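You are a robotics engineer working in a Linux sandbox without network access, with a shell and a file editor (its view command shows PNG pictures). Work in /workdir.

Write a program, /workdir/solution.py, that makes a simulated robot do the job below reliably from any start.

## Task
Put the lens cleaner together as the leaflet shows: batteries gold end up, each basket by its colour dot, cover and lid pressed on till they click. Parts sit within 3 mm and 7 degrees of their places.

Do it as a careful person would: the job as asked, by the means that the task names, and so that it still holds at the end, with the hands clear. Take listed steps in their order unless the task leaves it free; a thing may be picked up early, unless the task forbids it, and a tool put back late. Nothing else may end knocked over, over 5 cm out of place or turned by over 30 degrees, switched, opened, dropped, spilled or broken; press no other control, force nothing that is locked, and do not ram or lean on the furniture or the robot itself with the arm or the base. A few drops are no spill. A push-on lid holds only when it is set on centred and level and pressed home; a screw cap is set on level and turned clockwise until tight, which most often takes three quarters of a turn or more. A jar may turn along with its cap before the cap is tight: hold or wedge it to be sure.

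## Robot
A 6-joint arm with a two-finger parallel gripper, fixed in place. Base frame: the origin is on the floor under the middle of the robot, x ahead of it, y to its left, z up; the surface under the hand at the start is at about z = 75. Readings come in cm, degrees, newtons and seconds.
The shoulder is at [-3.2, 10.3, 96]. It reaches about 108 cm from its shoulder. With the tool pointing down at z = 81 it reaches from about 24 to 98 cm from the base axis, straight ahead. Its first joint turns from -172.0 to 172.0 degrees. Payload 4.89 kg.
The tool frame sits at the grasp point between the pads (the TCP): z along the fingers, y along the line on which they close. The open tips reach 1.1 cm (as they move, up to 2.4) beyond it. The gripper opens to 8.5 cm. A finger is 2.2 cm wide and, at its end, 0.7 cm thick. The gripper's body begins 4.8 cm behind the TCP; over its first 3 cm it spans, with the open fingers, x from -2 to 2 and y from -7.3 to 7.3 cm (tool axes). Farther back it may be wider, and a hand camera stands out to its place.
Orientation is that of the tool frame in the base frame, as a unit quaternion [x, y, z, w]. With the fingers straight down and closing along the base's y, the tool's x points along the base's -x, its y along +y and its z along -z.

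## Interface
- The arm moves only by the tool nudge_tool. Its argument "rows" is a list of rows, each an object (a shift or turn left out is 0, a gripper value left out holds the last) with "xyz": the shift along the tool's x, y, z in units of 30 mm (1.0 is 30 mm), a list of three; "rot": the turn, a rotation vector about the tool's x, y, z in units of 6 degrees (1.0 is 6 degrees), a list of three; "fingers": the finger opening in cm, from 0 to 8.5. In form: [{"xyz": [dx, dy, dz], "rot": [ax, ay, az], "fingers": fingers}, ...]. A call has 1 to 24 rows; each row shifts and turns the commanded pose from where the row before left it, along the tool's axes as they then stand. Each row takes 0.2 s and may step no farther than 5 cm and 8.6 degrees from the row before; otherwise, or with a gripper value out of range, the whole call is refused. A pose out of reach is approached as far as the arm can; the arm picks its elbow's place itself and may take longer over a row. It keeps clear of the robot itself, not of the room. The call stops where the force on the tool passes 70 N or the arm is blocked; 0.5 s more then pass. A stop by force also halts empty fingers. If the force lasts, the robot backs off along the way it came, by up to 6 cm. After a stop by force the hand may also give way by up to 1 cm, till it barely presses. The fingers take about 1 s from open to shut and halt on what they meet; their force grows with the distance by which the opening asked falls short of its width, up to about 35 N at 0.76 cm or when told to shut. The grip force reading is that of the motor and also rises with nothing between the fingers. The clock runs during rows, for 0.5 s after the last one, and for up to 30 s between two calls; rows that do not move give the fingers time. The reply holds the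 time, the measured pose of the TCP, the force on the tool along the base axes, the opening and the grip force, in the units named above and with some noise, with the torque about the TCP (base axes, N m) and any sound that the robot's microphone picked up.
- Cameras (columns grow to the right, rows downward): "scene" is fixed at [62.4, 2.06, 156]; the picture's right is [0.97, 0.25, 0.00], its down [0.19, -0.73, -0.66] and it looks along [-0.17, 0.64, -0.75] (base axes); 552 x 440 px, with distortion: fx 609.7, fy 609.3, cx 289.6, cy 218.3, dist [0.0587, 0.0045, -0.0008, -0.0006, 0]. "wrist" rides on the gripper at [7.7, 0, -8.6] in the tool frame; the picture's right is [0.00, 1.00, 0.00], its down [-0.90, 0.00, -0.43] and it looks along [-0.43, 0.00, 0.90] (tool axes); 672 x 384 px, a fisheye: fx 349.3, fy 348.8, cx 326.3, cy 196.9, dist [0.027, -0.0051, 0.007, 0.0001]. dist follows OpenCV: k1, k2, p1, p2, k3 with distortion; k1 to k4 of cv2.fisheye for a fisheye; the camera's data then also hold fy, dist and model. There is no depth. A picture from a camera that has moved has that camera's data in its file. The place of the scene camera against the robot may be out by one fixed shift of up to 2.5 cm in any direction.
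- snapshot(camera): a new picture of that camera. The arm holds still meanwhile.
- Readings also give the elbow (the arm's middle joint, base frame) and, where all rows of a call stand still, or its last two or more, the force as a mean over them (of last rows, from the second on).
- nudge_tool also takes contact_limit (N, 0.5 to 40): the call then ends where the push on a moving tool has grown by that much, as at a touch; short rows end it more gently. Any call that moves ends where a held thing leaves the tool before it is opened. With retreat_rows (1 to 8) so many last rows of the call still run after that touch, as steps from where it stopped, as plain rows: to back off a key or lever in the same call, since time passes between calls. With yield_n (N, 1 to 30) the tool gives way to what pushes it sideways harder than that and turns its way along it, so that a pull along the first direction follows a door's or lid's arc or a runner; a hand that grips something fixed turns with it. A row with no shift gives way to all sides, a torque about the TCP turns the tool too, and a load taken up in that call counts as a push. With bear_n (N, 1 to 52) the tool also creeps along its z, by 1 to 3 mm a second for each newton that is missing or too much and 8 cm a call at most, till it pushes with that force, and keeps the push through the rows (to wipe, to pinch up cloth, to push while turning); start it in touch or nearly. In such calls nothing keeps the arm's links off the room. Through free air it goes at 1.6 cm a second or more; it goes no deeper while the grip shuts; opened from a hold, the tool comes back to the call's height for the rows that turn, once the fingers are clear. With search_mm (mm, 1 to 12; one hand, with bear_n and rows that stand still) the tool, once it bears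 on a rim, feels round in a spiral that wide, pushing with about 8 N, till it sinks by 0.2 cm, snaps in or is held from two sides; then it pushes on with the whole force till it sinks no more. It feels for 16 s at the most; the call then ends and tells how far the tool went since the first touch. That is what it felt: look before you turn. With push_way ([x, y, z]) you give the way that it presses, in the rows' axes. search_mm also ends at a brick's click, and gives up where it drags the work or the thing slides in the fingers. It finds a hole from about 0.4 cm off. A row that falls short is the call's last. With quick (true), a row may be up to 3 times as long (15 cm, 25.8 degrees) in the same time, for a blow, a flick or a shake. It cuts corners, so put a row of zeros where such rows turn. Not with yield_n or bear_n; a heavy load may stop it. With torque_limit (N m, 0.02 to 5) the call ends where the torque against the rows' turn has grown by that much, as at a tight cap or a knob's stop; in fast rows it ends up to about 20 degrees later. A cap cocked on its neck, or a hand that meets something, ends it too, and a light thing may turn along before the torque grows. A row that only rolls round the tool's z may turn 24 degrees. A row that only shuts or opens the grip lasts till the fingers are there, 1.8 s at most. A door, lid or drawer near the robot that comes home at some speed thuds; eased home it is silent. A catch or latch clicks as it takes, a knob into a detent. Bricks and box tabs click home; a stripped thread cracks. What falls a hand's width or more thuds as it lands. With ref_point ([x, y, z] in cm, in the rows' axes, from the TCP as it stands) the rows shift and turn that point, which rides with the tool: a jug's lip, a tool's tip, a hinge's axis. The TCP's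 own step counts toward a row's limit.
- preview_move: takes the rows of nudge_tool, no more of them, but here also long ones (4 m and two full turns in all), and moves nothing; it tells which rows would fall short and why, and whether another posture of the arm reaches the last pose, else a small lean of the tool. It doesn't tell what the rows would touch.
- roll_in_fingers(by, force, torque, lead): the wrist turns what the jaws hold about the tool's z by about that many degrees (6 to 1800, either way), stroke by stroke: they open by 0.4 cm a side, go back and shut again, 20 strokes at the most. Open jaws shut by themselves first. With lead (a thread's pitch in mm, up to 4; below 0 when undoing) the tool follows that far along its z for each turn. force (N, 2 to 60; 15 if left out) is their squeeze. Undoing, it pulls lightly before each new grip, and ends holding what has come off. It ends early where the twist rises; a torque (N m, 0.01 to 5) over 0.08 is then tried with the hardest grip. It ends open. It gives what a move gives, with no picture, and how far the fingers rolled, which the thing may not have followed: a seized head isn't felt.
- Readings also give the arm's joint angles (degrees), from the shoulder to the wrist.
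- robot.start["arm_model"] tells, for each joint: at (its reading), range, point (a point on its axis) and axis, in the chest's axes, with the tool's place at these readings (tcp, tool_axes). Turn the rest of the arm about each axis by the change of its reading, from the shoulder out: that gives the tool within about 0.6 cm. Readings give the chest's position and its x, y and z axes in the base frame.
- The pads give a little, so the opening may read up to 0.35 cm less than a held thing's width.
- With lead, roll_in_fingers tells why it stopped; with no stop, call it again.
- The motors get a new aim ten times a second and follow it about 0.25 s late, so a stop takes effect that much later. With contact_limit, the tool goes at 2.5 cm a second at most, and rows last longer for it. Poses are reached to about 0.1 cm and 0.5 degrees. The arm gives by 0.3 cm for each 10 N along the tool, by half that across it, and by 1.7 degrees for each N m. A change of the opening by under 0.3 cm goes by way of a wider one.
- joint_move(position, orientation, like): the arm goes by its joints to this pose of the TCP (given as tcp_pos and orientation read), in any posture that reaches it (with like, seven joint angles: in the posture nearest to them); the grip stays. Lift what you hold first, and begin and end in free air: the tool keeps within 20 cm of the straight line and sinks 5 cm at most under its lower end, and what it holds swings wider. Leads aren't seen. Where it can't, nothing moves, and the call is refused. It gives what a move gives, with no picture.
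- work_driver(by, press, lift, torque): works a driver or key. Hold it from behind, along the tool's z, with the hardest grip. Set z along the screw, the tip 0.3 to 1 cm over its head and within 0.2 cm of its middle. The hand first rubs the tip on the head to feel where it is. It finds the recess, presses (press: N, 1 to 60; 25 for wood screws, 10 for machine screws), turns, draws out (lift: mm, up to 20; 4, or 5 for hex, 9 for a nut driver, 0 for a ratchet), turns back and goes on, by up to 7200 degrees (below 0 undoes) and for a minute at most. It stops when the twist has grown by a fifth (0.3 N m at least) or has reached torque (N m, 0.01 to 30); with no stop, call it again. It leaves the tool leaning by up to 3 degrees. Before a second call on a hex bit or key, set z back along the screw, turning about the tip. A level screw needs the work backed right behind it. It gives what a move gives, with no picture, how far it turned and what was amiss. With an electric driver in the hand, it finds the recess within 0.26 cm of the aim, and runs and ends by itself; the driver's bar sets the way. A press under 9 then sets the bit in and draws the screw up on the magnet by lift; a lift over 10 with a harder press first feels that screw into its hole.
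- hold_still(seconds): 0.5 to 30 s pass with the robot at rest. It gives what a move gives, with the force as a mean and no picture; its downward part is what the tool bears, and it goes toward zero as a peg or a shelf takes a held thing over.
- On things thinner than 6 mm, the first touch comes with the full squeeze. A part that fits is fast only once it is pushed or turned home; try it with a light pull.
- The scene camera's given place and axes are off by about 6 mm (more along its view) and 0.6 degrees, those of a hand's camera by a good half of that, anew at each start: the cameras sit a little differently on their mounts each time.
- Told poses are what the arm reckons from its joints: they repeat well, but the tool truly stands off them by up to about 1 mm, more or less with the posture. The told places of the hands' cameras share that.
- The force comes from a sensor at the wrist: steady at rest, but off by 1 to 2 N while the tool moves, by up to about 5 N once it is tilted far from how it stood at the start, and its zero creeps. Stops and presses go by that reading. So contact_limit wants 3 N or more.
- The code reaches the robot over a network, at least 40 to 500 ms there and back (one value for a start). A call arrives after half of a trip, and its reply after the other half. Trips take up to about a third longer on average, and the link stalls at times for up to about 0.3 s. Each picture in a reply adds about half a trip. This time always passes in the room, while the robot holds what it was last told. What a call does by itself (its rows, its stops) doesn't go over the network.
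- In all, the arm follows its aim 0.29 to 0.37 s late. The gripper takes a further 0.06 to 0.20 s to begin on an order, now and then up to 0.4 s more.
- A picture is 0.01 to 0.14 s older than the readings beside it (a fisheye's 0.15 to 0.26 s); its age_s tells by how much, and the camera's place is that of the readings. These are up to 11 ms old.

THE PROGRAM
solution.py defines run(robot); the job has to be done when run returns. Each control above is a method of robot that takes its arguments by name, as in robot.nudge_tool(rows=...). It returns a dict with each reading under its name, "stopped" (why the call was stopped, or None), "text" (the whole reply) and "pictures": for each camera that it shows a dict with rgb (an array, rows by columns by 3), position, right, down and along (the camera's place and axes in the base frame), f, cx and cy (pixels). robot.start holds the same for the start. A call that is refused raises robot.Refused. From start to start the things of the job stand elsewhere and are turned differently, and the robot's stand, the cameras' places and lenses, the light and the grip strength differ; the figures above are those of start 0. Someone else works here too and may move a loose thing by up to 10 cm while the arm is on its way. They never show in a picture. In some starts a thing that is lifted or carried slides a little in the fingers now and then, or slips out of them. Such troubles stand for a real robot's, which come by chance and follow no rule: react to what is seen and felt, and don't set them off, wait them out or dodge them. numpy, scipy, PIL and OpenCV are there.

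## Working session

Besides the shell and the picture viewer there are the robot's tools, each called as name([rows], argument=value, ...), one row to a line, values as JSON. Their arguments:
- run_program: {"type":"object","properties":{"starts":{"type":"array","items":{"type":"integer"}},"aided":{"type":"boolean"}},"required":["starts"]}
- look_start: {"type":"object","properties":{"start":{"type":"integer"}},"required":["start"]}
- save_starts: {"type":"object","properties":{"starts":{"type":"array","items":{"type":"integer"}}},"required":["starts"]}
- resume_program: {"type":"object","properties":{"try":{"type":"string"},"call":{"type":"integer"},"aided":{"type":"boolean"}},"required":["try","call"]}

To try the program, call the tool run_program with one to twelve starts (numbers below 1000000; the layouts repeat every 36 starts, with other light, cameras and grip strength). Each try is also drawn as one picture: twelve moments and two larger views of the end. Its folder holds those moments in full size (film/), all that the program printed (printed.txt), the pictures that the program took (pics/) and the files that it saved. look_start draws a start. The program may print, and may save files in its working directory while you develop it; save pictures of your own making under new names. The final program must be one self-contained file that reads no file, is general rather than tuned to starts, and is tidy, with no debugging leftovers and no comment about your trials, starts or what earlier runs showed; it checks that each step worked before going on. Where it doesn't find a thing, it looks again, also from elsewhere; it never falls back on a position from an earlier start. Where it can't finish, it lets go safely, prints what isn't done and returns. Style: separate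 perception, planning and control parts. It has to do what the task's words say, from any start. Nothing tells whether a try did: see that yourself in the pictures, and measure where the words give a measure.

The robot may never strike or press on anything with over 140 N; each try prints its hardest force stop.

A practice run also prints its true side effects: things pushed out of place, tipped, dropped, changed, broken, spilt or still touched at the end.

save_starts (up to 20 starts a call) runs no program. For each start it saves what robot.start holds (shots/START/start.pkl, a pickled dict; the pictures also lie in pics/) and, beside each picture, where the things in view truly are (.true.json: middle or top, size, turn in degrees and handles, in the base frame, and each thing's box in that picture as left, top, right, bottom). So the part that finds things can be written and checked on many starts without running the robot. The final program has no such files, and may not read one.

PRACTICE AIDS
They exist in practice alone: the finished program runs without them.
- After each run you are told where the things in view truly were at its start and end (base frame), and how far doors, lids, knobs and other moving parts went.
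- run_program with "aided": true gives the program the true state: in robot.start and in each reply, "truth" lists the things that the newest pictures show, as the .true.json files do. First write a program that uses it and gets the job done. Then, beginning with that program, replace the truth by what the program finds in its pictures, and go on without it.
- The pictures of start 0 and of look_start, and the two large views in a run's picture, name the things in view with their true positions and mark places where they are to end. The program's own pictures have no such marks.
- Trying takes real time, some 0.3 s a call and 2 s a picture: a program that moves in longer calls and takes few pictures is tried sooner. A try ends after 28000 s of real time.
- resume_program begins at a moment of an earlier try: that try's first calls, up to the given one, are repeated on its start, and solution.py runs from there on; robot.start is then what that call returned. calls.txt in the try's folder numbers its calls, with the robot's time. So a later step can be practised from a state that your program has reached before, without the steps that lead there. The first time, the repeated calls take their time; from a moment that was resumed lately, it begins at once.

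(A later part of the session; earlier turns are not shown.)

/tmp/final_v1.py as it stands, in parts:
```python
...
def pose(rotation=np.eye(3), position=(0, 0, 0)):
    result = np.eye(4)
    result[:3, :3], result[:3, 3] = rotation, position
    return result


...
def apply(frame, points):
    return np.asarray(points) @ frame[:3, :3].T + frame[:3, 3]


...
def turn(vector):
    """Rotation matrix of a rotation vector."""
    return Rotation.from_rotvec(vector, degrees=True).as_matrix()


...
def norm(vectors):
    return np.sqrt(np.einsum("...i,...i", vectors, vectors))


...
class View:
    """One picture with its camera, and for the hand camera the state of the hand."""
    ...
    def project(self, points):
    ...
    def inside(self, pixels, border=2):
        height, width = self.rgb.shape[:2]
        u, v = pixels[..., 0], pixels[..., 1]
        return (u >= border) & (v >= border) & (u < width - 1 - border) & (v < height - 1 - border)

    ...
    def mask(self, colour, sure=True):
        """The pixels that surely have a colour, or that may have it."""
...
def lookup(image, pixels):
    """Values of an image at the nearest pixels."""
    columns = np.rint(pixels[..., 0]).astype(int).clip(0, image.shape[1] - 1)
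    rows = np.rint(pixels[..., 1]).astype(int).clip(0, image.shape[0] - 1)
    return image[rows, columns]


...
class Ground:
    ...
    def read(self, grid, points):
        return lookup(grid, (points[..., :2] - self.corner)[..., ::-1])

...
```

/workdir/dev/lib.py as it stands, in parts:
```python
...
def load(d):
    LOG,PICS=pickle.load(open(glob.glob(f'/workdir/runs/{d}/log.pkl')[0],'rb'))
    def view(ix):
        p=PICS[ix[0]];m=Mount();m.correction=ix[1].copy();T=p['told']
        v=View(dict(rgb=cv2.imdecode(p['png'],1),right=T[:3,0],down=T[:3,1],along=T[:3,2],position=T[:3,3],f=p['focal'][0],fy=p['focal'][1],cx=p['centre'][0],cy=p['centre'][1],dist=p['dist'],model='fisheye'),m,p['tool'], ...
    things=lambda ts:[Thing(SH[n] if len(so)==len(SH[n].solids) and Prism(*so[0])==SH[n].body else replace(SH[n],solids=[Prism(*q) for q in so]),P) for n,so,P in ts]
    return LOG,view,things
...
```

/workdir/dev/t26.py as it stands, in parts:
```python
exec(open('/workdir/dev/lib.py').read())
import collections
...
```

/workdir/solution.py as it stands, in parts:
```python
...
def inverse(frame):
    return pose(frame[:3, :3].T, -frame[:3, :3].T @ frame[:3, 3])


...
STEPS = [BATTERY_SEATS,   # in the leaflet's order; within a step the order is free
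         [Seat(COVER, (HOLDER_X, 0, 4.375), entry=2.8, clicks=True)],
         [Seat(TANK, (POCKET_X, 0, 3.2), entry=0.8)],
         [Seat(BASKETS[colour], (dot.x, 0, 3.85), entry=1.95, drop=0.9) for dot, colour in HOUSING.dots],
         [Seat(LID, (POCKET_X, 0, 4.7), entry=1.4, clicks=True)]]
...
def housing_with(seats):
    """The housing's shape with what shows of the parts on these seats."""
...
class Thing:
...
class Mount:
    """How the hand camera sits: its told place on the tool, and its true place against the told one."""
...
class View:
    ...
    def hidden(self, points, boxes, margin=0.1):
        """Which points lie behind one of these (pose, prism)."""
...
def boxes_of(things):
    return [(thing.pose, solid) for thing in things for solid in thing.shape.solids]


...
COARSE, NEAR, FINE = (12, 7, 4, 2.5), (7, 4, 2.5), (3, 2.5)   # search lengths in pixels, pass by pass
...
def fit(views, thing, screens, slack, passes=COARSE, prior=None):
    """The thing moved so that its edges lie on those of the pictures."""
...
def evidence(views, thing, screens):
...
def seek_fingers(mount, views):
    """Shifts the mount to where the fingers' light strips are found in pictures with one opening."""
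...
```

View /workdir/dev/a.png

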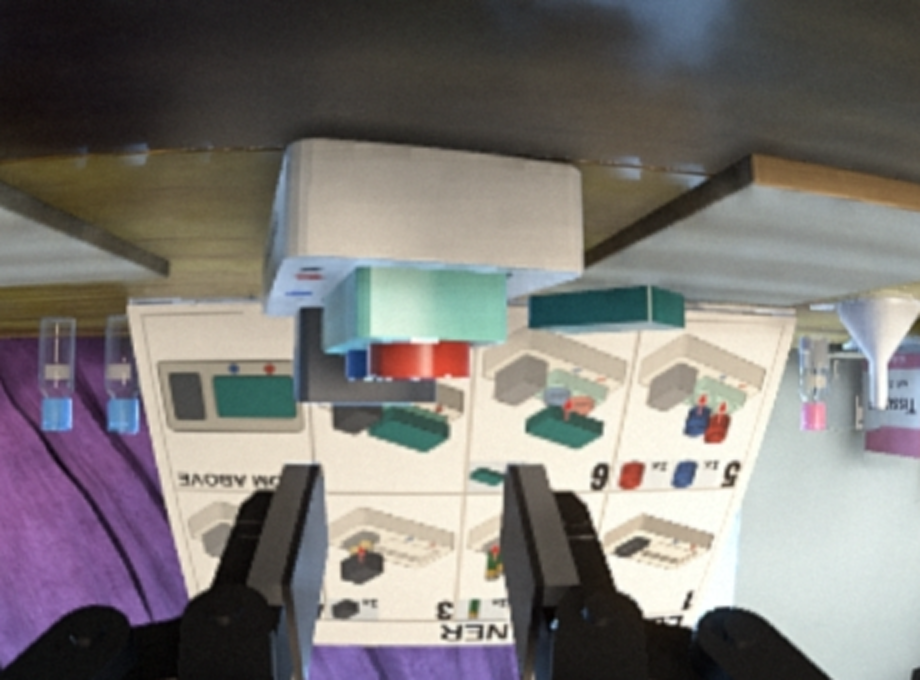

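run_program(starts=[98,99,100,101,102,103,104,105,106,107,108,109])

```text
start 98: the program ran to its end; ended at 281 s after 128 calls; force stops 0; side effects: none; picture: runs/018_start98/film.png
truly, at the start (base frame, cm): lens cleaner housing middle [54.3, 50.0, 77.0], turned -65.0 degrees; green battery middle [79.2, 30.2, 77.5], turned -83.0 degrees; green battery middle [68.5, 30.9, 77.5], turned -108.0 degrees; rinsing tank middle [33.1, 63.5, 76.2], turned 128.0 degrees; red lens basket middle [39.5, 67.7, 77.2], turned 146.0 degrees; blue lens basket middle [56.1, 65.6, 77.2], turned 78.0 degrees; battery cover middle [66.2, 65.2, 76.6], turned 143.0 degrees; tank lid middle [54.0, 76.0, 76.6], turned -118.0 degrees
truly, at the end (base frame, cm): lens cleaner housing middle [54.3, 50.0, 77.0], turned -65.0 degrees; rinsing tank middle [53.5, 51.8, 78.2], turned 115.0 degrees; battery cover middle [55.9, 46.5, 79.4], turned 114.0 degrees; tank lid middle [53.5, 51.8, 79.7], turned -65.0 degrees; first lens cleaner parts board middle [49.6, 68.4, 75.4], turned -45.0 degrees; second lens cleaner parts board middle [73.8, 47.3, 75.9], turned -46.0 degrees; lens cleaner leaflet middle [72.6, 82.7, 88.3], turned -46.0 degrees; pump head middle [92.0, 43.4, 99.8], slid to -0.0 (shut 0.0, open 1.3); screw pump middle [92.2, 43.3, 86.5], turned -38.0 degrees; funnel middle [47.4, 86.9, 78.1], turned -5.0 degrees; lens solution bottle middle [92.2, 43.3, 85.6], turned -38.0 degrees
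truly, parts that move: pump head slides from 0 (shut) to 13 (open) mm: -0 at the start, -0 to -0 on the way, -0 at the end; pink flip lid turns from 0 (shut) to 150 (open) degrees: -0 at the start, -0 to -0 on the way, -0 at the end; blue flip lid turns from 0 (shut) to 150 (open) degrees: -0 at the start, -0 to -0 on the way, -0 at the end; blue flip lid turns from 0 (shut) to 150 (open) degrees: -0 at the start, -0 to -0 on the way, -0 at the end; blue flip lid turns from 0 (shut) to 150 (open) degrees: -0 at the start, -0 to -0 on the way, -0 at the end
The lens cleaner is put together.

start 99: the program ran to its end; ended at 332 s after 124 calls; force stops 0; side effects: none; picture: runs/018_start99/film.png
truly, at the start (base frame, cm): lens cleaner housing middle [87.5, 23.1, 77.0], turned 68.0 degrees; green battery middle [89.4, 45.1, 77.5], turned 41.0 degrees; green battery middle [73.5, 54.5, 77.5], turned 111.0 degrees; rinsing tank middle [60.7, 44.6, 76.2], turned -70.0 degrees; red lens basket middle [44.1, 63.9, 76.2], turned -127.0 degrees; blue lens basket middle [51.5, 56.2, 77.2], turned -70.0 degrees; battery cover middle [79.2, 45.8, 77.4], turned -154.0 degrees; tank lid middle [64.1, 66.2, 76.6], turned 130.0 degrees
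truly, at the end (base frame, cm): lens cleaner housing middle [87.5, 23.1, 77.0], turned 68.0 degrees; rinsing tank middle [86.7, 21.2, 78.2], turned -112.0 degrees; battery cover middle [88.9, 26.6, 79.4], turned -112.0 degrees; tank lid middle [86.7, 21.2, 79.7], turned -112.0 degrees; pump head middle [99.1, 36.4, 99.8], slid to -0.0 (shut 0.0, open 1.3); screw pump middle [99.3, 36.2, 86.5], turned -38.0 degrees; lens solution bottle middle [99.3, 36.2, 85.6], turned -38.0 degrees; second lens cleaner parts board middle [75.9, 38.3, 75.9], turned -64.0 degrees; blue flip lid middle [106.3, 54.6, 83.7], turned to -0.0 degrees (shut 0.0, open 150.0); bottle cap middle [106.3, 54.6, 82.4], turned -70.0 degrees; blue flip lid middle [101.3, 58.3, 83.7], turned to -0.0 degrees (shut 0.0, open 150.0); bottle cap middle [101.3, 58.3, 82.4], turned -35.0 degrees; blue-capped travel bottle middle [106.3, 54.6, 79.0], turned -70.0 degrees; blue-capped travel bottle middle [101.3, 58.3, 79.0], turned -35.0 degrees
truly, parts that move: pump head slides from 0 (shut) to 13 (open) mm: -0 at the start, -0 to -0 on the way, -0 at the end; blue flip lid turns from 0 (shut) to 150 (open) degrees: -0 at the start, -0 to -0 on the way, -0 at the end; blue flip lid turns from 0 (shut) to 150 (open) degrees: -0 at the start, -0 to -0 on the way, -0 at the end; blue flip lid turns from 0 (shut) to 150 (open) degrees: -0 at the start, -0 to -0 on the way, -0 at the end; pink flip lid turns from 0 (shut) to 150 (open) degrees: -0 at the start, -0 to -0 on the way, -0 at the end
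The lens cleaner is put together.

start 100: the program ran to its end; ended at 396 s after 173 calls; force stops 0; side effects: none; picture: runs/018_start100/film.png
truly, at the start (base frame, cm): lens cleaner housing middle [65.2, 53.9, 77.0], turned -108.0 degrees; green battery middle [86.9, 41.3, 77.5], turned 150.0 degrees; green battery middle [76.7, 56.5, 77.5], turned -50.0 degrees; rinsing tank middle [57.1, 61.4, 77.0], turned 130.0 degrees; red lens basket middle [50.9, 77.3, 76.3], turned 46.0 degrees; blue lens basket middle [56.7, 71.7, 77.2], turned 0.0 degrees; battery cover middle [73.7, 46.2, 77.4], turned 11.0 degrees; tank lid middle [65.5, 74.8, 76.4], turned 159.0 degrees
truly, at the end (base frame, cm): lens cleaner housing middle [65.1, 53.9, 77.0], turned -108.0 degrees; rinsing tank middle [65.8, 55.9, 78.2], turned 72.0 degrees; battery cover middle [64.0, 50.3, 79.4], turned 72.0 degrees; tank lid middle [65.8, 55.9, 79.7], turned -108.0 degrees; first lens cleaner parts board middle [56.7, 68.4, 75.4], turned -45.0 degrees; second lens cleaner parts board middle [74.3, 42.2, 75.9], turned -45.0 degrees; lens cleaner leaflet middle [80.2, 81.6, 88.3], turned -46.0 degrees; screw pump middle [99.3, 43.3, 86.5], turned -38.0 degrees; lens solution bottle middle [99.3, 43.3, 85.6], turned -38.0 degrees; funnel middle [54.5, 86.9, 78.1], turned -5.0 degrees; blue flip lid middle [101.4, 65.4, 83.7], turned to -0.0 degrees (shut 0.0, open 150.0); bottle cap middle [101.4, 65.4, 82.4], turned -35.0 degrees; blue-capped travel bottle middle [101.4, 65.4, 79.0], turned -35.0 degrees; blue flip lid middle [106.3, 61.7, 83.7], turned to -0.0 degrees (shut 0.0, open 150.0); bottle cap middle [106.3, 61.7, 82.4], turned -70.0 degrees
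truly, parts that move: pump head slides from 0 (shut) to 13 (open) mm: -0 at the start, -0 to -0 on the way, -0 at the end; blue flip lid turns from 0 (shut) to 150 (open) degrees: -0 at the start, -0 to -0 on the way, -0 at the end; blue flip lid turns from 0 (shut) to 150 (open) degrees: -0 at the start, -0 to -0 on the way, -0 at the end; blue flip lid turns from 0 (shut) to 150 (open) degrees: -0 at the start, -0 to -0 on the way, -0 at the end; pink flip lid turns from 0 (shut) to 150 (open) degrees: -0 at the start, -0 to -0 on the way, -0 at the end; middle desk drawer slides from 0 (shut) to 390 (open) mm: 0 at the start, 0 to 0 on the way, 0 at the end
Setback: the tank lid slipped out of the fingers.
The lens cleaner is put together.

start 101: the program ran to its end; ended at 362 s after 154 calls; force stops 0; side effects: none; picture: runs/018_start101/film.png
truly, at the start (base frame, cm): lens cleaner housing middle [47.2, 36.3, 77.0], turned 153.0 degrees; green battery middle [67.9, 48.5, 77.5], turned 165.0 degrees; green battery middle [65.8, 53.1, 77.5], turned -60.0 degrees; rinsing tank middle [37.4, 58.8, 77.0], turned -67.0 degrees; red lens basket middle [36.9, 49.3, 76.2], turned -43.0 degrees; blue lens basket middle [51.9, 56.6, 77.2], turned 56.0 degrees; battery cover middle [75.1, 43.5, 77.2], turned 118.0 degrees; tank lid middle [47.7, 66.0, 76.6], turned -67.0 degrees; first lens cleaner parts board middle [46.1, 57.8, 75.4], turned -45.0 degrees
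truly, at the end (base frame, cm): lens cleaner housing middle [47.2, 36.4, 77.0], turned 153.0 degrees; rinsing tank middle [49.2, 35.4, 78.2], turned 153.0 degrees; battery cover middle [43.9, 38.1, 79.4], turned 153.0 degrees; tank lid middle [49.2, 35.4, 79.7], turned 153.0 degrees; second lens cleaner parts board middle [68.4, 35.5, 75.9], turned -45.0 degrees; first lens cleaner parts board middle [46.1, 57.8, 75.4], turned -45.0 degrees; lens solution bottle middle [88.7, 32.7, 85.6], turned -38.0 degrees; lens cleaner leaflet middle [69.0, 74.2, 88.3], turned -48.0 degrees
truly, parts that move: pink flip lid turns from 0 (shut) to 150 (open) degrees: -0 at the start, -0 to -0 on the way, -0 at the end; blue flip lid turns from 0 (shut) to 150 (open) degrees: -0 at the start, -0 to -0 on the way, -0 at the end; pump head slides from 0 (shut) to 13 (open) mm: -0 at the start, -0 to -0 on the way, -0 at the end; blue flip lid turns from 0 (shut) to 150 (open) degrees: -0 at the start, -0 to -0 on the way, -0 at the end; blue flip lid turns from 0 (shut) to 150 (open) degrees: -0 at the start, -0 to -0 on the way, -0 at the end
Setback: the battery slipped out of the fingers.
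The lens cleaner is put together.

start 102: the program ran to its end; ended at 338 s after 150 calls; force stops 0; side effects: none; picture: runs/018_start102/film.png
truly, at the start (base frame, cm): lens cleaner housing middle [58.4, 54.0, 77.0], turned 39.0 degrees; green battery middle [67.0, 41.9, 77.5], turned -179.0 degrees; green battery middle [48.0, 58.8, 77.5], turned 108.0 degrees; rinsing tank middle [45.8, 78.4, 76.6], turned 26.0 degrees; red lens basket middle [54.5, 75.2, 77.2], turned 48.0 degrees; blue lens basket middle [44.0, 63.0, 76.4], turned 89.0 degrees; battery cover middle [71.4, 64.1, 76.6], turned -106.0 degrees; tank lid middle [59.0, 78.0, 76.6], turned -45.0 degrees
truly, at the end (base frame, cm): lens cleaner housing middle [58.4, 54.0, 77.0], turned 39.0 degrees; rinsing tank middle [56.8, 52.7, 78.2], turned 39.0 degrees; battery cover middle [61.4, 56.4, 79.4], turned -141.0 degrees; tank lid middle [56.8, 52.7, 79.7], turned 39.0 degrees; first lens cleaner parts board middle [54.3, 73.3, 75.4], turned -45.0 degrees; second lens cleaner parts board middle [77.6, 50.4, 75.9], turned -28.0 degrees; pump head middle [95.6, 46.9, 99.8], slid to -0.0 (shut 0.0, open 1.3); screw pump middle [95.8, 46.8, 86.5], turned -38.0 degrees; lens solution bottle middle [95.8, 46.8, 85.6], turned -38.0 degrees; lens cleaner leaflet middle [75.8, 89.0, 88.3], turned -36.0 degrees; funnel middle [51.0, 90.4, 78.1], turned -5.0 degrees
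truly, parts that move: pump head slides from 0 (shut) to 13 (open) mm: -0 at the start, -0 to -0 on the way, -0 at the end; blue flip lid turns from 0 (shut) to 150 (open) degrees: -0 at the start, -0 to -0 on the way, -0 at the end; blue flip lid turns from 0 (shut) to 150 (open) degrees: -0 at the start, -0 to -0 on the way, -0 at the end; blue flip lid turns from 0 (shut) to 150 (open) degrees: -0 at the start, -0 to -0 on the way, -0 at the end; pink flip lid turns from 0 (shut) to 150 (open) degrees: -0 at the start, -0 to -0 on the way, -0 at the end; middle desk drawer slides from 0 (shut) to 390 (open) mm: 0 at the start, 0 to 0 on the way, 0 at the end
Setback: the tank lid slipped out of the fingers.
The lens cleaner is put together.

start 103: the program ran to its end; ended at 298 s after 140 calls; force stops 0; side effects: none; picture: runs/018_start103/film.png
truly, at the start (base frame, cm): lens cleaner housing middle [49.5, 58.1, 77.0], turned -130.0 degrees; green battery middle [55.1, 53.4, 77.5], turned 117.0 degrees; green battery middle [72.7, 58.5, 77.5], turned 159.0 degrees; rinsing tank middle [32.3, 53.1, 76.2], turned -42.0 degrees; red lens basket middle [36.6, 69.6, 77.2], turned 177.0 degrees; blue lens basket middle [39.6, 57.4, 76.3], turned 39.0 degrees; battery cover middle [56.1, 45.2, 77.4], turned -83.0 degrees; tank lid middle [41.6, 73.0, 76.6], turned -47.0 degrees; first lens cleaner parts board middle [36.8, 68.6, 75.4], turned -47.0 degrees; second lens cleaner parts board middle [56.6, 42.6, 75.9], turned -45.0 degrees
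truly, at the end (base frame, cm): lens cleaner housing middle [49.5, 58.1, 77.0], turned -130.0 degrees; rinsing tank middle [50.9, 59.7, 78.2], turned -131.0 degrees; battery cover middle [47.0, 55.2, 79.4], turned -130.0 degrees; tank lid middle [50.9, 59.7, 79.7], turned -130.0 degrees; first lens cleaner parts board middle [36.8, 68.6, 75.4], turned -47.0 degrees; lens cleaner leaflet middle [60.2, 82.8, 88.3], turned -46.0 degrees; second lens cleaner parts board middle [56.6, 42.6, 75.9], turned -45.0 degrees; pump head middle [77.9, 43.4, 99.8], slid to -0.0 (shut 0.0, open 1.3); screw pump middle [78.1, 43.3, 86.5], turned -38.0 degrees; lens solution bottle middle [78.1, 43.3, 85.6], turned -38.0 degrees; blue-capped travel bottle middle [80.2, 65.4, 79.0], turned -35.0 degrees; blue flip lid middle [85.1, 61.7, 83.7], turned to -0.0 degrees (shut 0.0, open 150.0); bottle cap middle [85.1, 61.7, 82.4], turned -70.0 degrees; funnel middle [33.3, 86.9, 78.1], turned -5.0 degrees; blue-capped travel bottle middle [85.1, 61.7, 79.0], turned -70.0 degrees
truly, parts that move: pump head slides from 0 (shut) to 13 (open) mm: -0 at the start, -0 to -0 on the way, -0 at the end; blue flip lid turns from 0 (shut) to 150 (open) degrees: -0 at the start, -0 to -0 on the way, -0 at the end; blue flip lid turns from 0 (shut) to 150 (open) degrees: -0 at the start, -0 to -0 on the way, -0 at the end; blue flip lid turns from 0 (shut) to 150 (open) degrees: -0 at the start, -0 to -0 on the way, -0 at the end; pink flip lid turns from 0 (shut) to 150 (open) degrees: -0 at the start, -0 to -0 on the way, -0 at the end
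The lens cleaner is put together.

start 104: the program ran to its end; ended at 472 s after 193 calls; force stops 0; side effects: none; picture: runs/018_start104/film.png
truly, at the start (base frame, cm): lens cleaner housing middle [58.2, 55.1, 77.0], turned 42.0 degrees; green battery middle [63.7, 33.8, 78.3], turned 151.0 degrees; green battery middle [55.7, 34.5, 77.5], turned -151.0 degrees; rinsing tank middle [48.2, 45.5, 76.2], turned -63.0 degrees; red lens basket middle [28.2, 52.3, 76.4], turned -107.0 degrees; blue lens basket middle [38.6, 56.7, 77.2], turned -152.0 degrees; battery cover middle [65.4, 50.8, 77.1], turned 65.0 degrees; tank lid middle [49.0, 60.6, 76.6], turned 91.0 degrees; first lens cleaner parts board middle [43.1, 62.4, 75.4], turned -52.0 degrees; second lens cleaner parts board middle [67.2, 40.9, 75.9], turned -39.0 degrees
truly, at the end (base frame, cm): lens cleaner housing middle [58.2, 55.1, 77.0], turned 42.0 degrees; rinsing tank middle [56.6, 53.6, 78.2], turned -138.0 degrees; battery cover middle [61.0, 57.6, 79.4], turned 42.0 degrees; tank lid middle [56.6, 53.6, 79.7], turned 42.0 degrees; lens cleaner leaflet middle [67.4, 74.7, 88.3], turned -44.0 degrees; first lens cleaner parts board middle [43.1, 62.4, 75.4], turned -52.0 degrees; second lens cleaner parts board middle [67.2, 40.9, 75.9], turned -39.0 degrees; pump head middle [85.0, 36.3, 99.8], slid to -0.0 (shut 0.0, open 1.3); screw pump middle [85.2, 36.2, 86.5], turned -38.0 degrees; lens solution bottle middle [85.2, 36.2, 85.6], turned -38.0 degrees; funnel middle [40.3, 79.8, 78.1], turned -5.0 degrees; blue flip lid middle [92.2, 54.6, 83.7], turned to -0.0 degrees (shut 0.0, open 150.0); bottle cap middle [92.2, 54.6, 82.4], turned -70.0 degrees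; blue-capped travel bottle middle [92.2, 54.6, 79.0], turned -70.0 degrees
truly, parts that move: pump head slides from 0 (shut) to 13 (open) mm: -0 at the start, -0 to -0 on the way, -0 at the end; blue flip lid turns from 0 (shut) to 150 (open) degrees: -0 at the start, -0 to -0 on the way, -0 at the end; blue flip lid turns from 0 (shut) to 150 (open) degrees: -0 at the start, -0 to -0 on the way, -0 at the end; blue flip lid turns from 0 (shut) to 150 (open) degrees: -0 at the start, -0 to -0 on the way, -0 at the end; top desk drawer slides from 0 (shut) to 390 (open) mm: 0 at the start, 0 to 0 on the way, 0 at the end
Setback: the rinsing tank slipped out of the fingers.
Setback: the rinsing tank slipped out of the fingers.
The lens cleaner is put together.

start 105: the program ran to its end; ended at 289 s after 152 calls; force stops 0; side effects: none; picture: runs/018_start105/film.png
truly, at the start (base frame, cm): lens cleaner housing middle [50.3, 48.6, 77.0], turned -152.0 degrees; green battery middle [57.6, 57.7, 77.5], turned 18.0 degrees; green battery middle [66.2, 35.2, 78.3], turned -158.0 degrees; rinsing tank middle [31.7, 60.3, 76.2], turned -151.0 degrees; red lens basket middle [43.3, 69.0, 77.2], turned -34.0 degrees; blue lens basket middle [35.5, 55.2, 76.4], turned 120.0 degrees; battery cover middle [71.4, 56.9, 77.0], turned 146.0 degrees; tank lid middle [54.6, 69.4, 76.6], turned 38.0 degrees; first lens cleaner parts board middle [47.4, 65.4, 75.4], turned -46.0 degrees
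truly, at the end (base frame, cm): lens cleaner housing middle [50.3, 48.6, 77.0], turned -152.0 degrees; rinsing tank middle [52.2, 49.6, 78.2], turned -153.0 degrees; battery cover middle [46.9, 46.8, 79.4], turned -152.0 degrees; tank lid middle [52.2, 49.6, 79.7], turned 27.0 degrees; first lens cleaner parts board middle [47.4, 65.4, 75.4], turned -46.0 degrees; second lens cleaner parts board middle [68.3, 44.2, 75.9], turned -52.0 degrees; pump head middle [88.5, 39.9, 99.8], slid to -0.0 (shut 0.0, open 1.3); lens cleaner leaflet middle [71.5, 80.2, 88.3], turned -46.0 degrees; screw pump middle [88.7, 39.7, 86.5], turned -38.0 degrees; lens solution bottle middle [88.7, 39.7, 85.6], turned -38.0 degrees; funnel middle [43.9, 83.4, 78.1], turned -5.0 degrees; blue flip lid middle [90.7, 61.8, 83.7], turned to -0.0 degrees (shut 0.0, open 150.0); bottle cap middle [90.8, 61.8, 82.4], turned -35.0 degrees; blue-capped travel bottle middle [90.8, 61.8, 79.0], turned -35.0 degrees
truly, parts that move: pump head slides from 0 (shut) to 13 (open) mm: -0 at the start, -0 to -0 on the way, -0 at the end; blue flip lid turns from 0 (shut) to 150 (open) degrees: -0 at the start, -0 to -0 on the way, -0 at the end; blue flip lid turns from 0 (shut) to 150 (open) degrees: -0 at the start, -0 to -0 on the way, -0 at the end; blue flip lid turns from 0 (shut) to 150 (open) degrees: -0 at the start, -0 to -0 on the way, -0 at the end; pink flip lid turns from 0 (shut) to 150 (open) degrees: -0 at the start, -0 to -0 on the way, -0 at the end
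Setback: the battery slipped out of the fingers.
The lens cleaner is put together.

start 106: the program ran to its end; ended at 294 s after 131 calls; force stops 0; side effects: none; picture: runs/018_start106/film.png
truly, at the start (base frame, cm): lens cleaner housing middle [62.6, 43.7, 77.0], turned -66.0 degrees; green battery middle [53.6, 49.2, 78.3], turned 150.0 degrees; green battery middle [64.9, 31.2, 77.5], turned -88.0 degrees; rinsing tank middle [54.5, 35.2, 76.2], turned 162.0 degrees; red lens basket middle [53.6, 58.4, 77.2], turned 110.0 degrees; blue lens basket middle [49.3, 40.3, 76.4], turned -153.0 degrees; battery cover middle [77.5, 37.1, 77.4], turned 39.0 degrees; tank lid middle [59.5, 64.4, 76.6], turned 164.0 degrees; first lens cleaner parts board middle [54.0, 58.7, 75.4], turned -45.0 degrees
truly, at the end (base frame, cm): lens cleaner housing middle [62.6, 43.8, 77.0], turned -66.0 degrees; battery cover middle [64.1, 40.3, 79.4], turned 115.0 degrees; tank lid middle [61.8, 45.6, 79.7], turned -66.0 degrees; first lens cleaner parts board middle [54.0, 58.7, 75.4], turned -45.0 degrees; second lens cleaner parts board middle [80.0, 35.1, 75.9], turned -42.0 degrees; lens cleaner leaflet middle [79.2, 71.6, 88.3], turned -40.0 degrees; pump head middle [95.6, 32.8, 99.8], slid to -0.0 (shut 0.0, open 1.3); screw pump middle [95.8, 32.7, 86.5], turned -38.0 degrees; lens solution bottle middle [95.8, 32.7, 85.6], turned -38.0 degrees; funnel middle [51.0, 76.3, 78.1], turned -5.0 degrees; blue flip lid middle [97.8, 54.7, 83.7], turned to -0.0 degrees (shut 0.0, open 150.0); bottle cap middle [97.8, 54.8, 82.4], turned -35.0 degrees; blue-capped travel bottle middle [97.8, 54.8, 79.0], turned -35.0 degrees; blue flip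 lid middle [102.8, 51.0, 83.7], turned to -0.0 degrees (shut 0.0, open 150.0); bottle cap middle [102.8, 51.1, 82.4], turned -70.0 degrees
truly, parts that move: pump head slides from 0 (shut) to 13 (open) mm: -0 at the start, -0 to -0 on the way, -0 at the end; pink flip lid turns from 0 (shut) to 150 (open) degrees: -0 at the start, -0 to -0 on the way, -0 at the end; blue flip lid turns from 0 (shut) to 150 (open) degrees: -0 at the start, -0 to -0 on the way, -0 at the end; blue flip lid turns from 0 (shut) to 150 (open) degrees: -0 at the start, -0 to -0 on the way, -0 at the end; blue flip lid turns from 0 (shut) to 150 (open) degrees: -0 at the start, -0 to -0 on the way, -0 at the end
The lens cleaner is put together.

start 107: the program ran to its end; ended at 334 s after 145 calls; force stops 0; side effects: none; picture: runs/018_start107/film.png
truly, at the start (base frame, cm): lens cleaner housing middle [53.9, 48.1, 77.0], turned -40.0 degrees; green battery middle [34.8, 47.8, 77.5], turned 6.0 degrees; green battery middle [73.0, 48.2, 77.5], turned 38.0 degrees; rinsing tank middle [50.3, 37.6, 76.2], turned 82.0 degrees; red lens basket middle [35.1, 53.4, 76.7], turned -14.0 degrees; blue lens basket middle [42.1, 54.6, 77.2], turned 110.0 degrees; battery cover middle [61.5, 52.5, 76.6], turned 123.0 degrees; tank lid middle [43.8, 68.1, 76.6], turned 138.0 degrees; first lens cleaner parts board middle [42.6, 61.4, 75.4], turned -45.0 degrees; second lens cleaner parts board middle [64.8, 34.8, 75.9], turned -37.0 degrees; pump head middle [85.0, 36.3, 99.8], slid to -0.0 (shut 0.0, open 1.3)
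truly, at the end (base frame, cm): lens cleaner housing middle [53.9, 48.1, 77.0], turned -40.0 degrees; rinsing tank middle [52.2, 49.4, 78.2], turned -40.0 degrees; battery cover middle [56.8, 45.7, 79.4], turned 141.0 degrees; tank lid middle [52.2, 49.4, 79.7], turned 140.0 degrees; first lens cleaner parts board middle [42.6, 61.4, 75.4], turned -45.0 degrees; second lens cleaner parts board middle [64.8, 34.8, 75.9], turned -37.0 degrees; lens cleaner leaflet middle [64.9, 76.6, 88.3], turned -45.0 degrees; pump head middle [85.0, 36.3, 99.8], slid to -0.0 (shut 0.0, open 1.3); screw pump middle [85.2, 36.2, 86.5], turned -38.0 degrees; lens solution bottle middle [85.2, 36.2, 85.6], turned -38.0 degrees; blue flip lid middle [87.2, 58.3, 83.7], turned to -0.0 degrees (shut 0.0, open 150.0); funnel middle [40.3, 79.8, 78.1], turned -5.0 degrees; bottle cap middle [87.2, 58.3, 82.4], turned -35.0 degrees; blue-capped travel bottle middle [87.2, 58.3, 79.0], turned -35.0 degrees; blue flip lid middle [92.2, 54.6, 83.7], turned to -0.0 degrees (shut 0.0, open 150.0); bottle cap middle [92.2, 54.6, 82.4], turned -70.0 degrees
truly, parts that move: pump head slides from 0 (shut) to 13 (open) mm: -0 at the start, -0 to -0 on the way, -0 at the end; blue flip lid turns from 0 (shut) to 150 (open) degrees: -0 at the start, -0 to -0 on the way, -0 at the end; blue flip lid turns from 0 (shut) to 150 (open) degrees: -0 at the start, -0 to -0 on the way, -0 at the end; blue flip lid turns from 0 (shut) to 150 (open) degrees: -0 at the start, -0 to -0 on the way, -0 at the end
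Setback: the battery cover slipped out of the fingers.
The lens cleaner is put together.

start 108: the program ran to its end; ended at 272 s after 131 calls; force stops 0; side effects: none; picture: runs/018_start108/film.png
truly, at the start (base frame, cm): lens cleaner housing middle [49.9, 49.3, 77.0], turned 32.0 degrees; green battery middle [55.6, 66.6, 77.5], turned -50.0 degrees; green battery middle [70.9, 58.5, 77.5], turned -150.0 degrees; rinsing tank middle [33.5, 66.0, 77.0], turned 81.0 degrees; red lens basket middle [39.9, 64.0, 77.2], turned -11.0 degrees; blue lens basket middle [45.5, 66.2, 77.2], turned -42.0 degrees; battery cover middle [75.5, 47.3, 77.2], turned 115.0 degrees; tank lid middle [50.1, 75.4, 76.5], turned -73.0 degrees; second lens cleaner parts board middle [64.9, 44.7, 75.9], turned -43.0 degrees
truly, at the end (base frame, cm): lens cleaner housing middle [50.2, 49.1, 77.0], turned 31.0 degrees; rinsing tank middle [48.4, 48.1, 78.2], turned 31.0 degrees; battery cover middle [53.4, 51.1, 79.4], turned -148.0 degrees; tank lid middle [48.4, 48.1, 79.7], turned -149.0 degrees; second lens cleaner parts board middle [64.9, 44.7, 75.9], turned -43.0 degrees; first lens cleaner parts board middle [42.9, 68.5, 75.4], turned -42.0 degrees; pump head middle [85.0, 43.4, 99.8], slid to -0.0 (shut 0.0, open 1.3); screw pump middle [85.2, 43.3, 86.5], turned -38.0 degrees; lens solution bottle middle [85.2, 43.3, 85.6], turned -38.0 degrees; lens cleaner leaflet middle [63.8, 84.9, 88.3], turned -49.0 degrees; blue flip lid middle [87.2, 65.4, 83.7], turned to -0.0 degrees (shut 0.0, open 150.0); funnel middle [40.3, 86.9, 78.1], turned -5.0 degrees
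truly, parts that move: pump head slides from 0 (shut) to 13 (open) mm: -0 at the start, -0 to -0 on the way, -0 at the end; pink flip lid turns from 0 (shut) to 150 (open) degrees: -0 at the start, -0 to -0 on the way, -0 at the end; blue flip lid turns from 0 (shut) to 150 (open) degrees: -0 at the start, -0 to -0 on the way, -0 at the end; blue flip lid turns from 0 (shut) to 150 (open) degrees: -0 at the start, -0 to -0 on the way, -0 at the end; blue flip lid turns from 0 (shut) to 150 (open) degrees: -0 at the start, -0 to -0 on the way, -0 at the end
The lens cleaner is put together.

start 109: the program ran to its end; ended at 295 s after 122 calls; force stops 0; side effects: none; picture: runs/018_start109/film.png
truly, at the start (base frame, cm): lens cleaner housing middle [75.1, 56.6, 77.0], turned -16.0 degrees; green battery middle [93.0, 53.7, 77.5], turned -86.0 degrees; green battery middle [74.4, 30.9, 77.5], turned 20.0 degrees; rinsing tank middle [55.9, 56.4, 77.0], turned 95.0 degrees; red lens basket middle [51.3, 65.3, 77.2], turned 84.0 degrees; blue lens basket middle [59.8, 67.3, 77.2], turned -132.0 degrees; battery cover middle [83.4, 45.9, 77.4], turned -11.0 degrees; tank lid middle [68.9, 68.4, 76.6], turned -74.0 degrees
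truly, at the end (base frame, cm): lens cleaner housing middle [75.1, 56.6, 77.0], turned -16.0 degrees; rinsing tank middle [73.1, 57.2, 78.2], turned -16.0 degrees; battery cover middle [78.8, 55.5, 79.4], turned -16.0 degrees; tank lid middle [73.1, 57.2, 79.7], turned 164.0 degrees; first lens cleaner parts board middle [60.2, 65.1, 75.4], turned -46.0 degrees; lens cleaner leaflet middle [80.6, 80.2, 88.3], turned -45.0 degrees; second lens cleaner parts board middle [82.6, 42.6, 75.9], turned -45.0 degrees; funnel middle [58.0, 83.4, 78.1], turned -5.0 degrees; lens solution bottle middle [102.8, 39.7, 85.6], turned -38.0 degrees; blue flip lid middle [109.9, 58.1, 83.7], turned to -0.0 degrees (shut 0.0, open 150.0); bottle cap middle [109.9, 58.1, 82.4], turned -70.0 degrees; blue-capped travel bottle middle [109.9, 58.1, 79.0], turned -70.0 degrees
truly, parts that move: pump head slides from 0 (shut) to 13 (open) mm: -0 at the start, -0 to -0 on the way, -0 at the end; blue flip lid turns from 0 (shut) to 150 (open) degrees: -0 at the start, -0 to -0 on the way, -0 at the end; blue flip lid turns from 0 (shut) to 150 (open) degrees: -0 at the start, -0 to -0 on the way, -0 at the end; blue flip lid turns from 0 (shut) to 150 (open) degrees: -0 at the start, -0 to -0 on the way, -0 at the end; pink flip lid turns from 0 (shut) to 150 (open) degrees: -0 at the start, -0 to -0 on the way, -0 at the end
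The lens cleaner is put together.
```

```bash
cd /workdir; cat > dev/hidden.py <<'EOF'
exec(open('/workdir/dev/lib.py').read())
import json
H={98:(54.3,50,-65),99:(87.5,23.1,68),100:(65.1,53.9,-108),101:(47.2,36.4,153),102:(58.4,54,39),103:(49.5,58.1,-130),104:(58.2,55.1,42),105:(50.3,48.6,-152),106:(62.6,43.8,-66),107:(53.9,48.1,-40),108:(50.2,49.1,31),109:(75.1,56.6,-16)}
tiles=[]
for s,(x,y,a) in H.items():
    P=pose(turn(Z*a),(x,y,75));V=[]
    for f in sorted(glob.glob(f'runs/018_start{s}/pics/*wrist.png')):
        j=json.load(open(f[:-3]+'json'));j['rgb']=cv2.imread(f)[...,::-1];V.append(View(j))
    def has(v,c,p,r):
        q=apply(P,np.array(p)+np.random.default_rng(0).uniform(-r,r,(200,3))*[1,1,.3]);u=v.project(q)
        return (lookup(v.mask(c),u)&v.inside(u)).mean()
    for want,mid in (([('gold',(3.77,k*.95,5),.5) for k in(-1,1)],(3,0,4)),([('red',(-3.62,0,5),1),('blue',(-.62,0,5),1)],(-2.1,-.6,4))):
        m=apply(P,mid);C=[v for v in V if norm(v.eye-m)<21 and min(has(v,*w) for w in want)>.45]
        if not C: tiles.append(np.zeros((190,190,3),np.uint8));continue
        v=C[-1];u=v.project(m);r=int(349*4.4/norm(v.eye-m))
        t=cv2.resize(cv2.getRectSubPix((v.rgb[...,::-1]*255).astype(np.uint8),(2*r,2*r),tuple(map(float,u))),(190,190),interpolation=cv2.INTER_CUBIC)
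        cv2.putText(t,str(s),(3,14),0,.5,(0,255,255));tiles.append(t)
cv2.imwrite('dev/a.png',np.vstack([np.hstack(tiles[i:i+6]) for i in range(0,24,6)]))
EOF
python dev/hidden.py
```

```text
(no output)
```

View /workdir/dev/a.png

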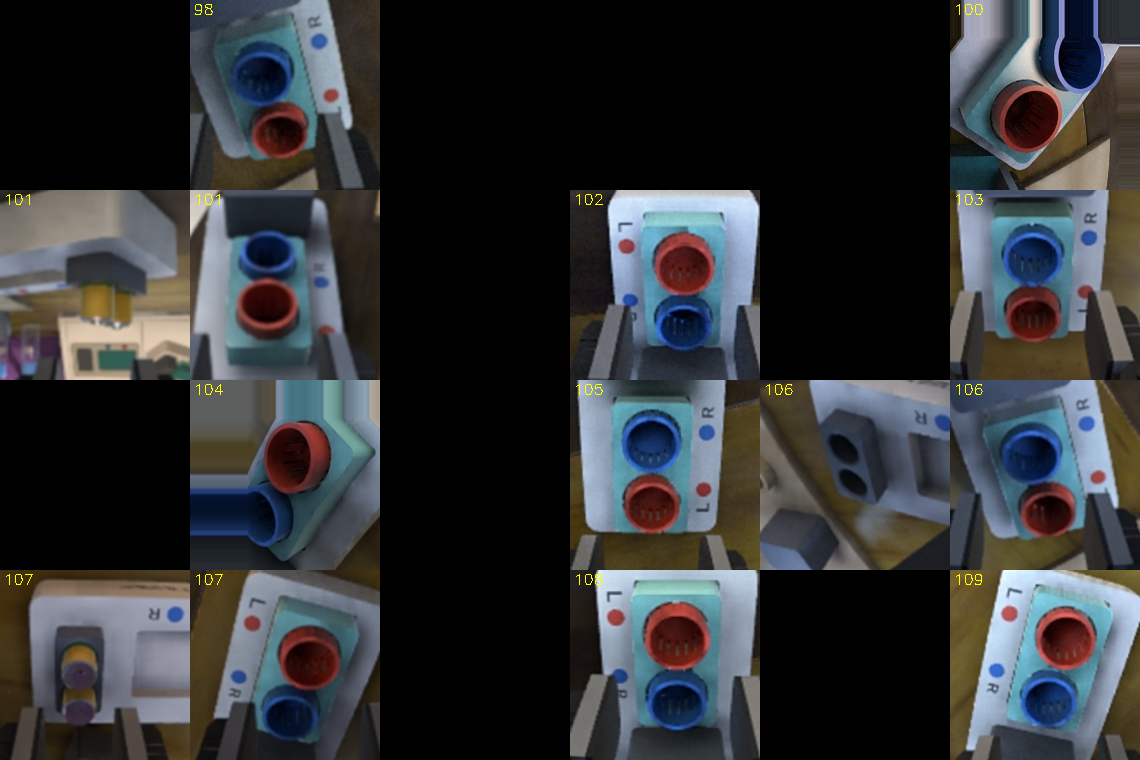

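```bash
cd /workdir && python - <<'EOF'
s=open('dev/hidden.py').read()
i=s.index('    def has(');j=s.index("        t=cv2.resize")
s=s[:i]+'''    m0=Mount()
    for v in V: v.mount=m0;v.tool=v.told@inverse(NOM);v.opening=8.5
    seek_fingers(m0,V[1:7])
    def sc(v,seat):
        t=fit([v],Thing(seat.shape,P@pose(position=seat.place)),B,(.15,.15,.05,1,1,1),NEAR);return evidence([v],t,B).score
    for seats,mid,before in ((STEPS[0],(3,0,4),[]),(STEPS[3],(-2.1,-.6,4),STEPS[1]+STEPS[2])):
        B=boxes_of([Thing(housing_with(before),P)]);m=apply(P,mid)
        C=[v for v in V if norm(v.eye-m)<24 and v.inside(v.project(m),70)]
        v=max(C,key=lambda v:min(sc(v,q) for q in seats));u=v.project(m);r=int(349*4.4/norm(v.eye-m))
'''+s[j:]
open('dev/hidden.py','w').write(s)
EOF
python dev/hidden.py; cmp solution.py /tmp/final_v1.py && cmp solution.py runs/018_start109/solution.py && echo same; grep -n -i -E "trace|truth|debug|pickle|open\(" solution.py
```

```text
same
```

View /workdir/dev/a.png

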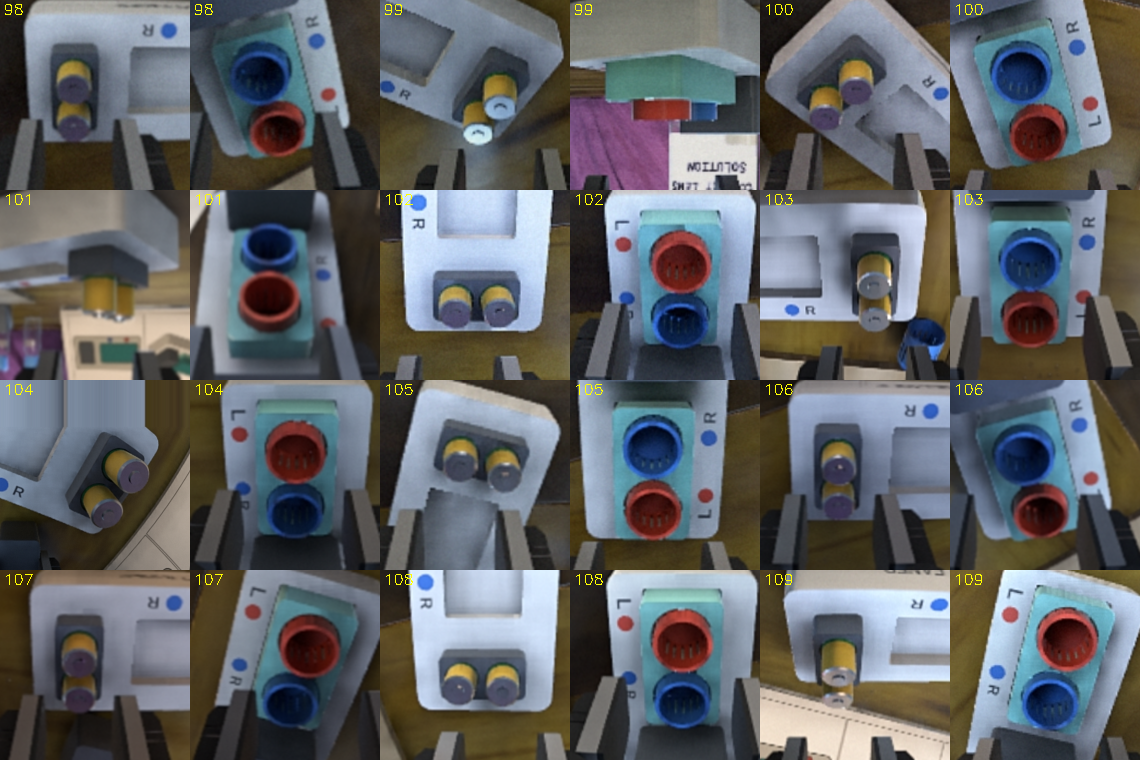

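```bash
cd /workdir && python - <<'EOF'
import numpy as np
# housing, cover, lid (the tank's reported middle equals the lid's), tank turn
E={98:[(54.3,50,-65),(55.9,46.5,114),(53.5,51.8,-65),115],99:[(87.5,23.1,68),(88.9,26.6,-112),(86.7,21.2,-112),-112],100:[(65.1,53.9,-108),(64,50.3,72),(65.8,55.9,-108),72],
101:[(47.2,36.4,153),(43.9,38.1,153),(49.2,35.4,153),153],102:[(58.4,54,39),(61.4,56.4,-141),(56.8,52.7,39),39],103:[(49.5,58.1,-130),(47,55.2,-130),(50.9,59.7,-130),-131],
104:[(58.2,55.1,42),(61,57.6,42),(56.6,53.6,42),-138],105:[(50.3,48.6,-152),(46.9,46.8,-152),(52.2,49.6,27),-153],106:[(62.6,43.8,-66),(64.1,40.3,115),(61.8,45.6,-66),None],
107:[(53.9,48.1,-40),(56.8,45.7,141),(52.2,49.4,140),-40],108:[(50.2,49.1,31),(53.4,51.1,-148),(48.4,48.1,-149),31],109:[(75.1,56.6,-16),(78.8,55.5,-16),(73.1,57.2,164),-16]}
d=[];a=[]
for h,c,l,t in E.values():
    u=np.array([np.cos(np.radians(h[2])),np.sin(np.radians(h[2]))])
    d+=[10*np.linalg.norm(np.subtract(p[:2],h[:2])-x*u) for p,x in((c,3.77),(l,-2.12))]
    a+=[abs((q-h[2]+90)%180-90) for q in(c[2],l[2],t) if q is not None]
print('worst offset %.1f mm, worst turn %d deg'%(max(d),max(a)))
EOF
```

```text
worst offset 1.5 mm, worst turn 1 deg
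```

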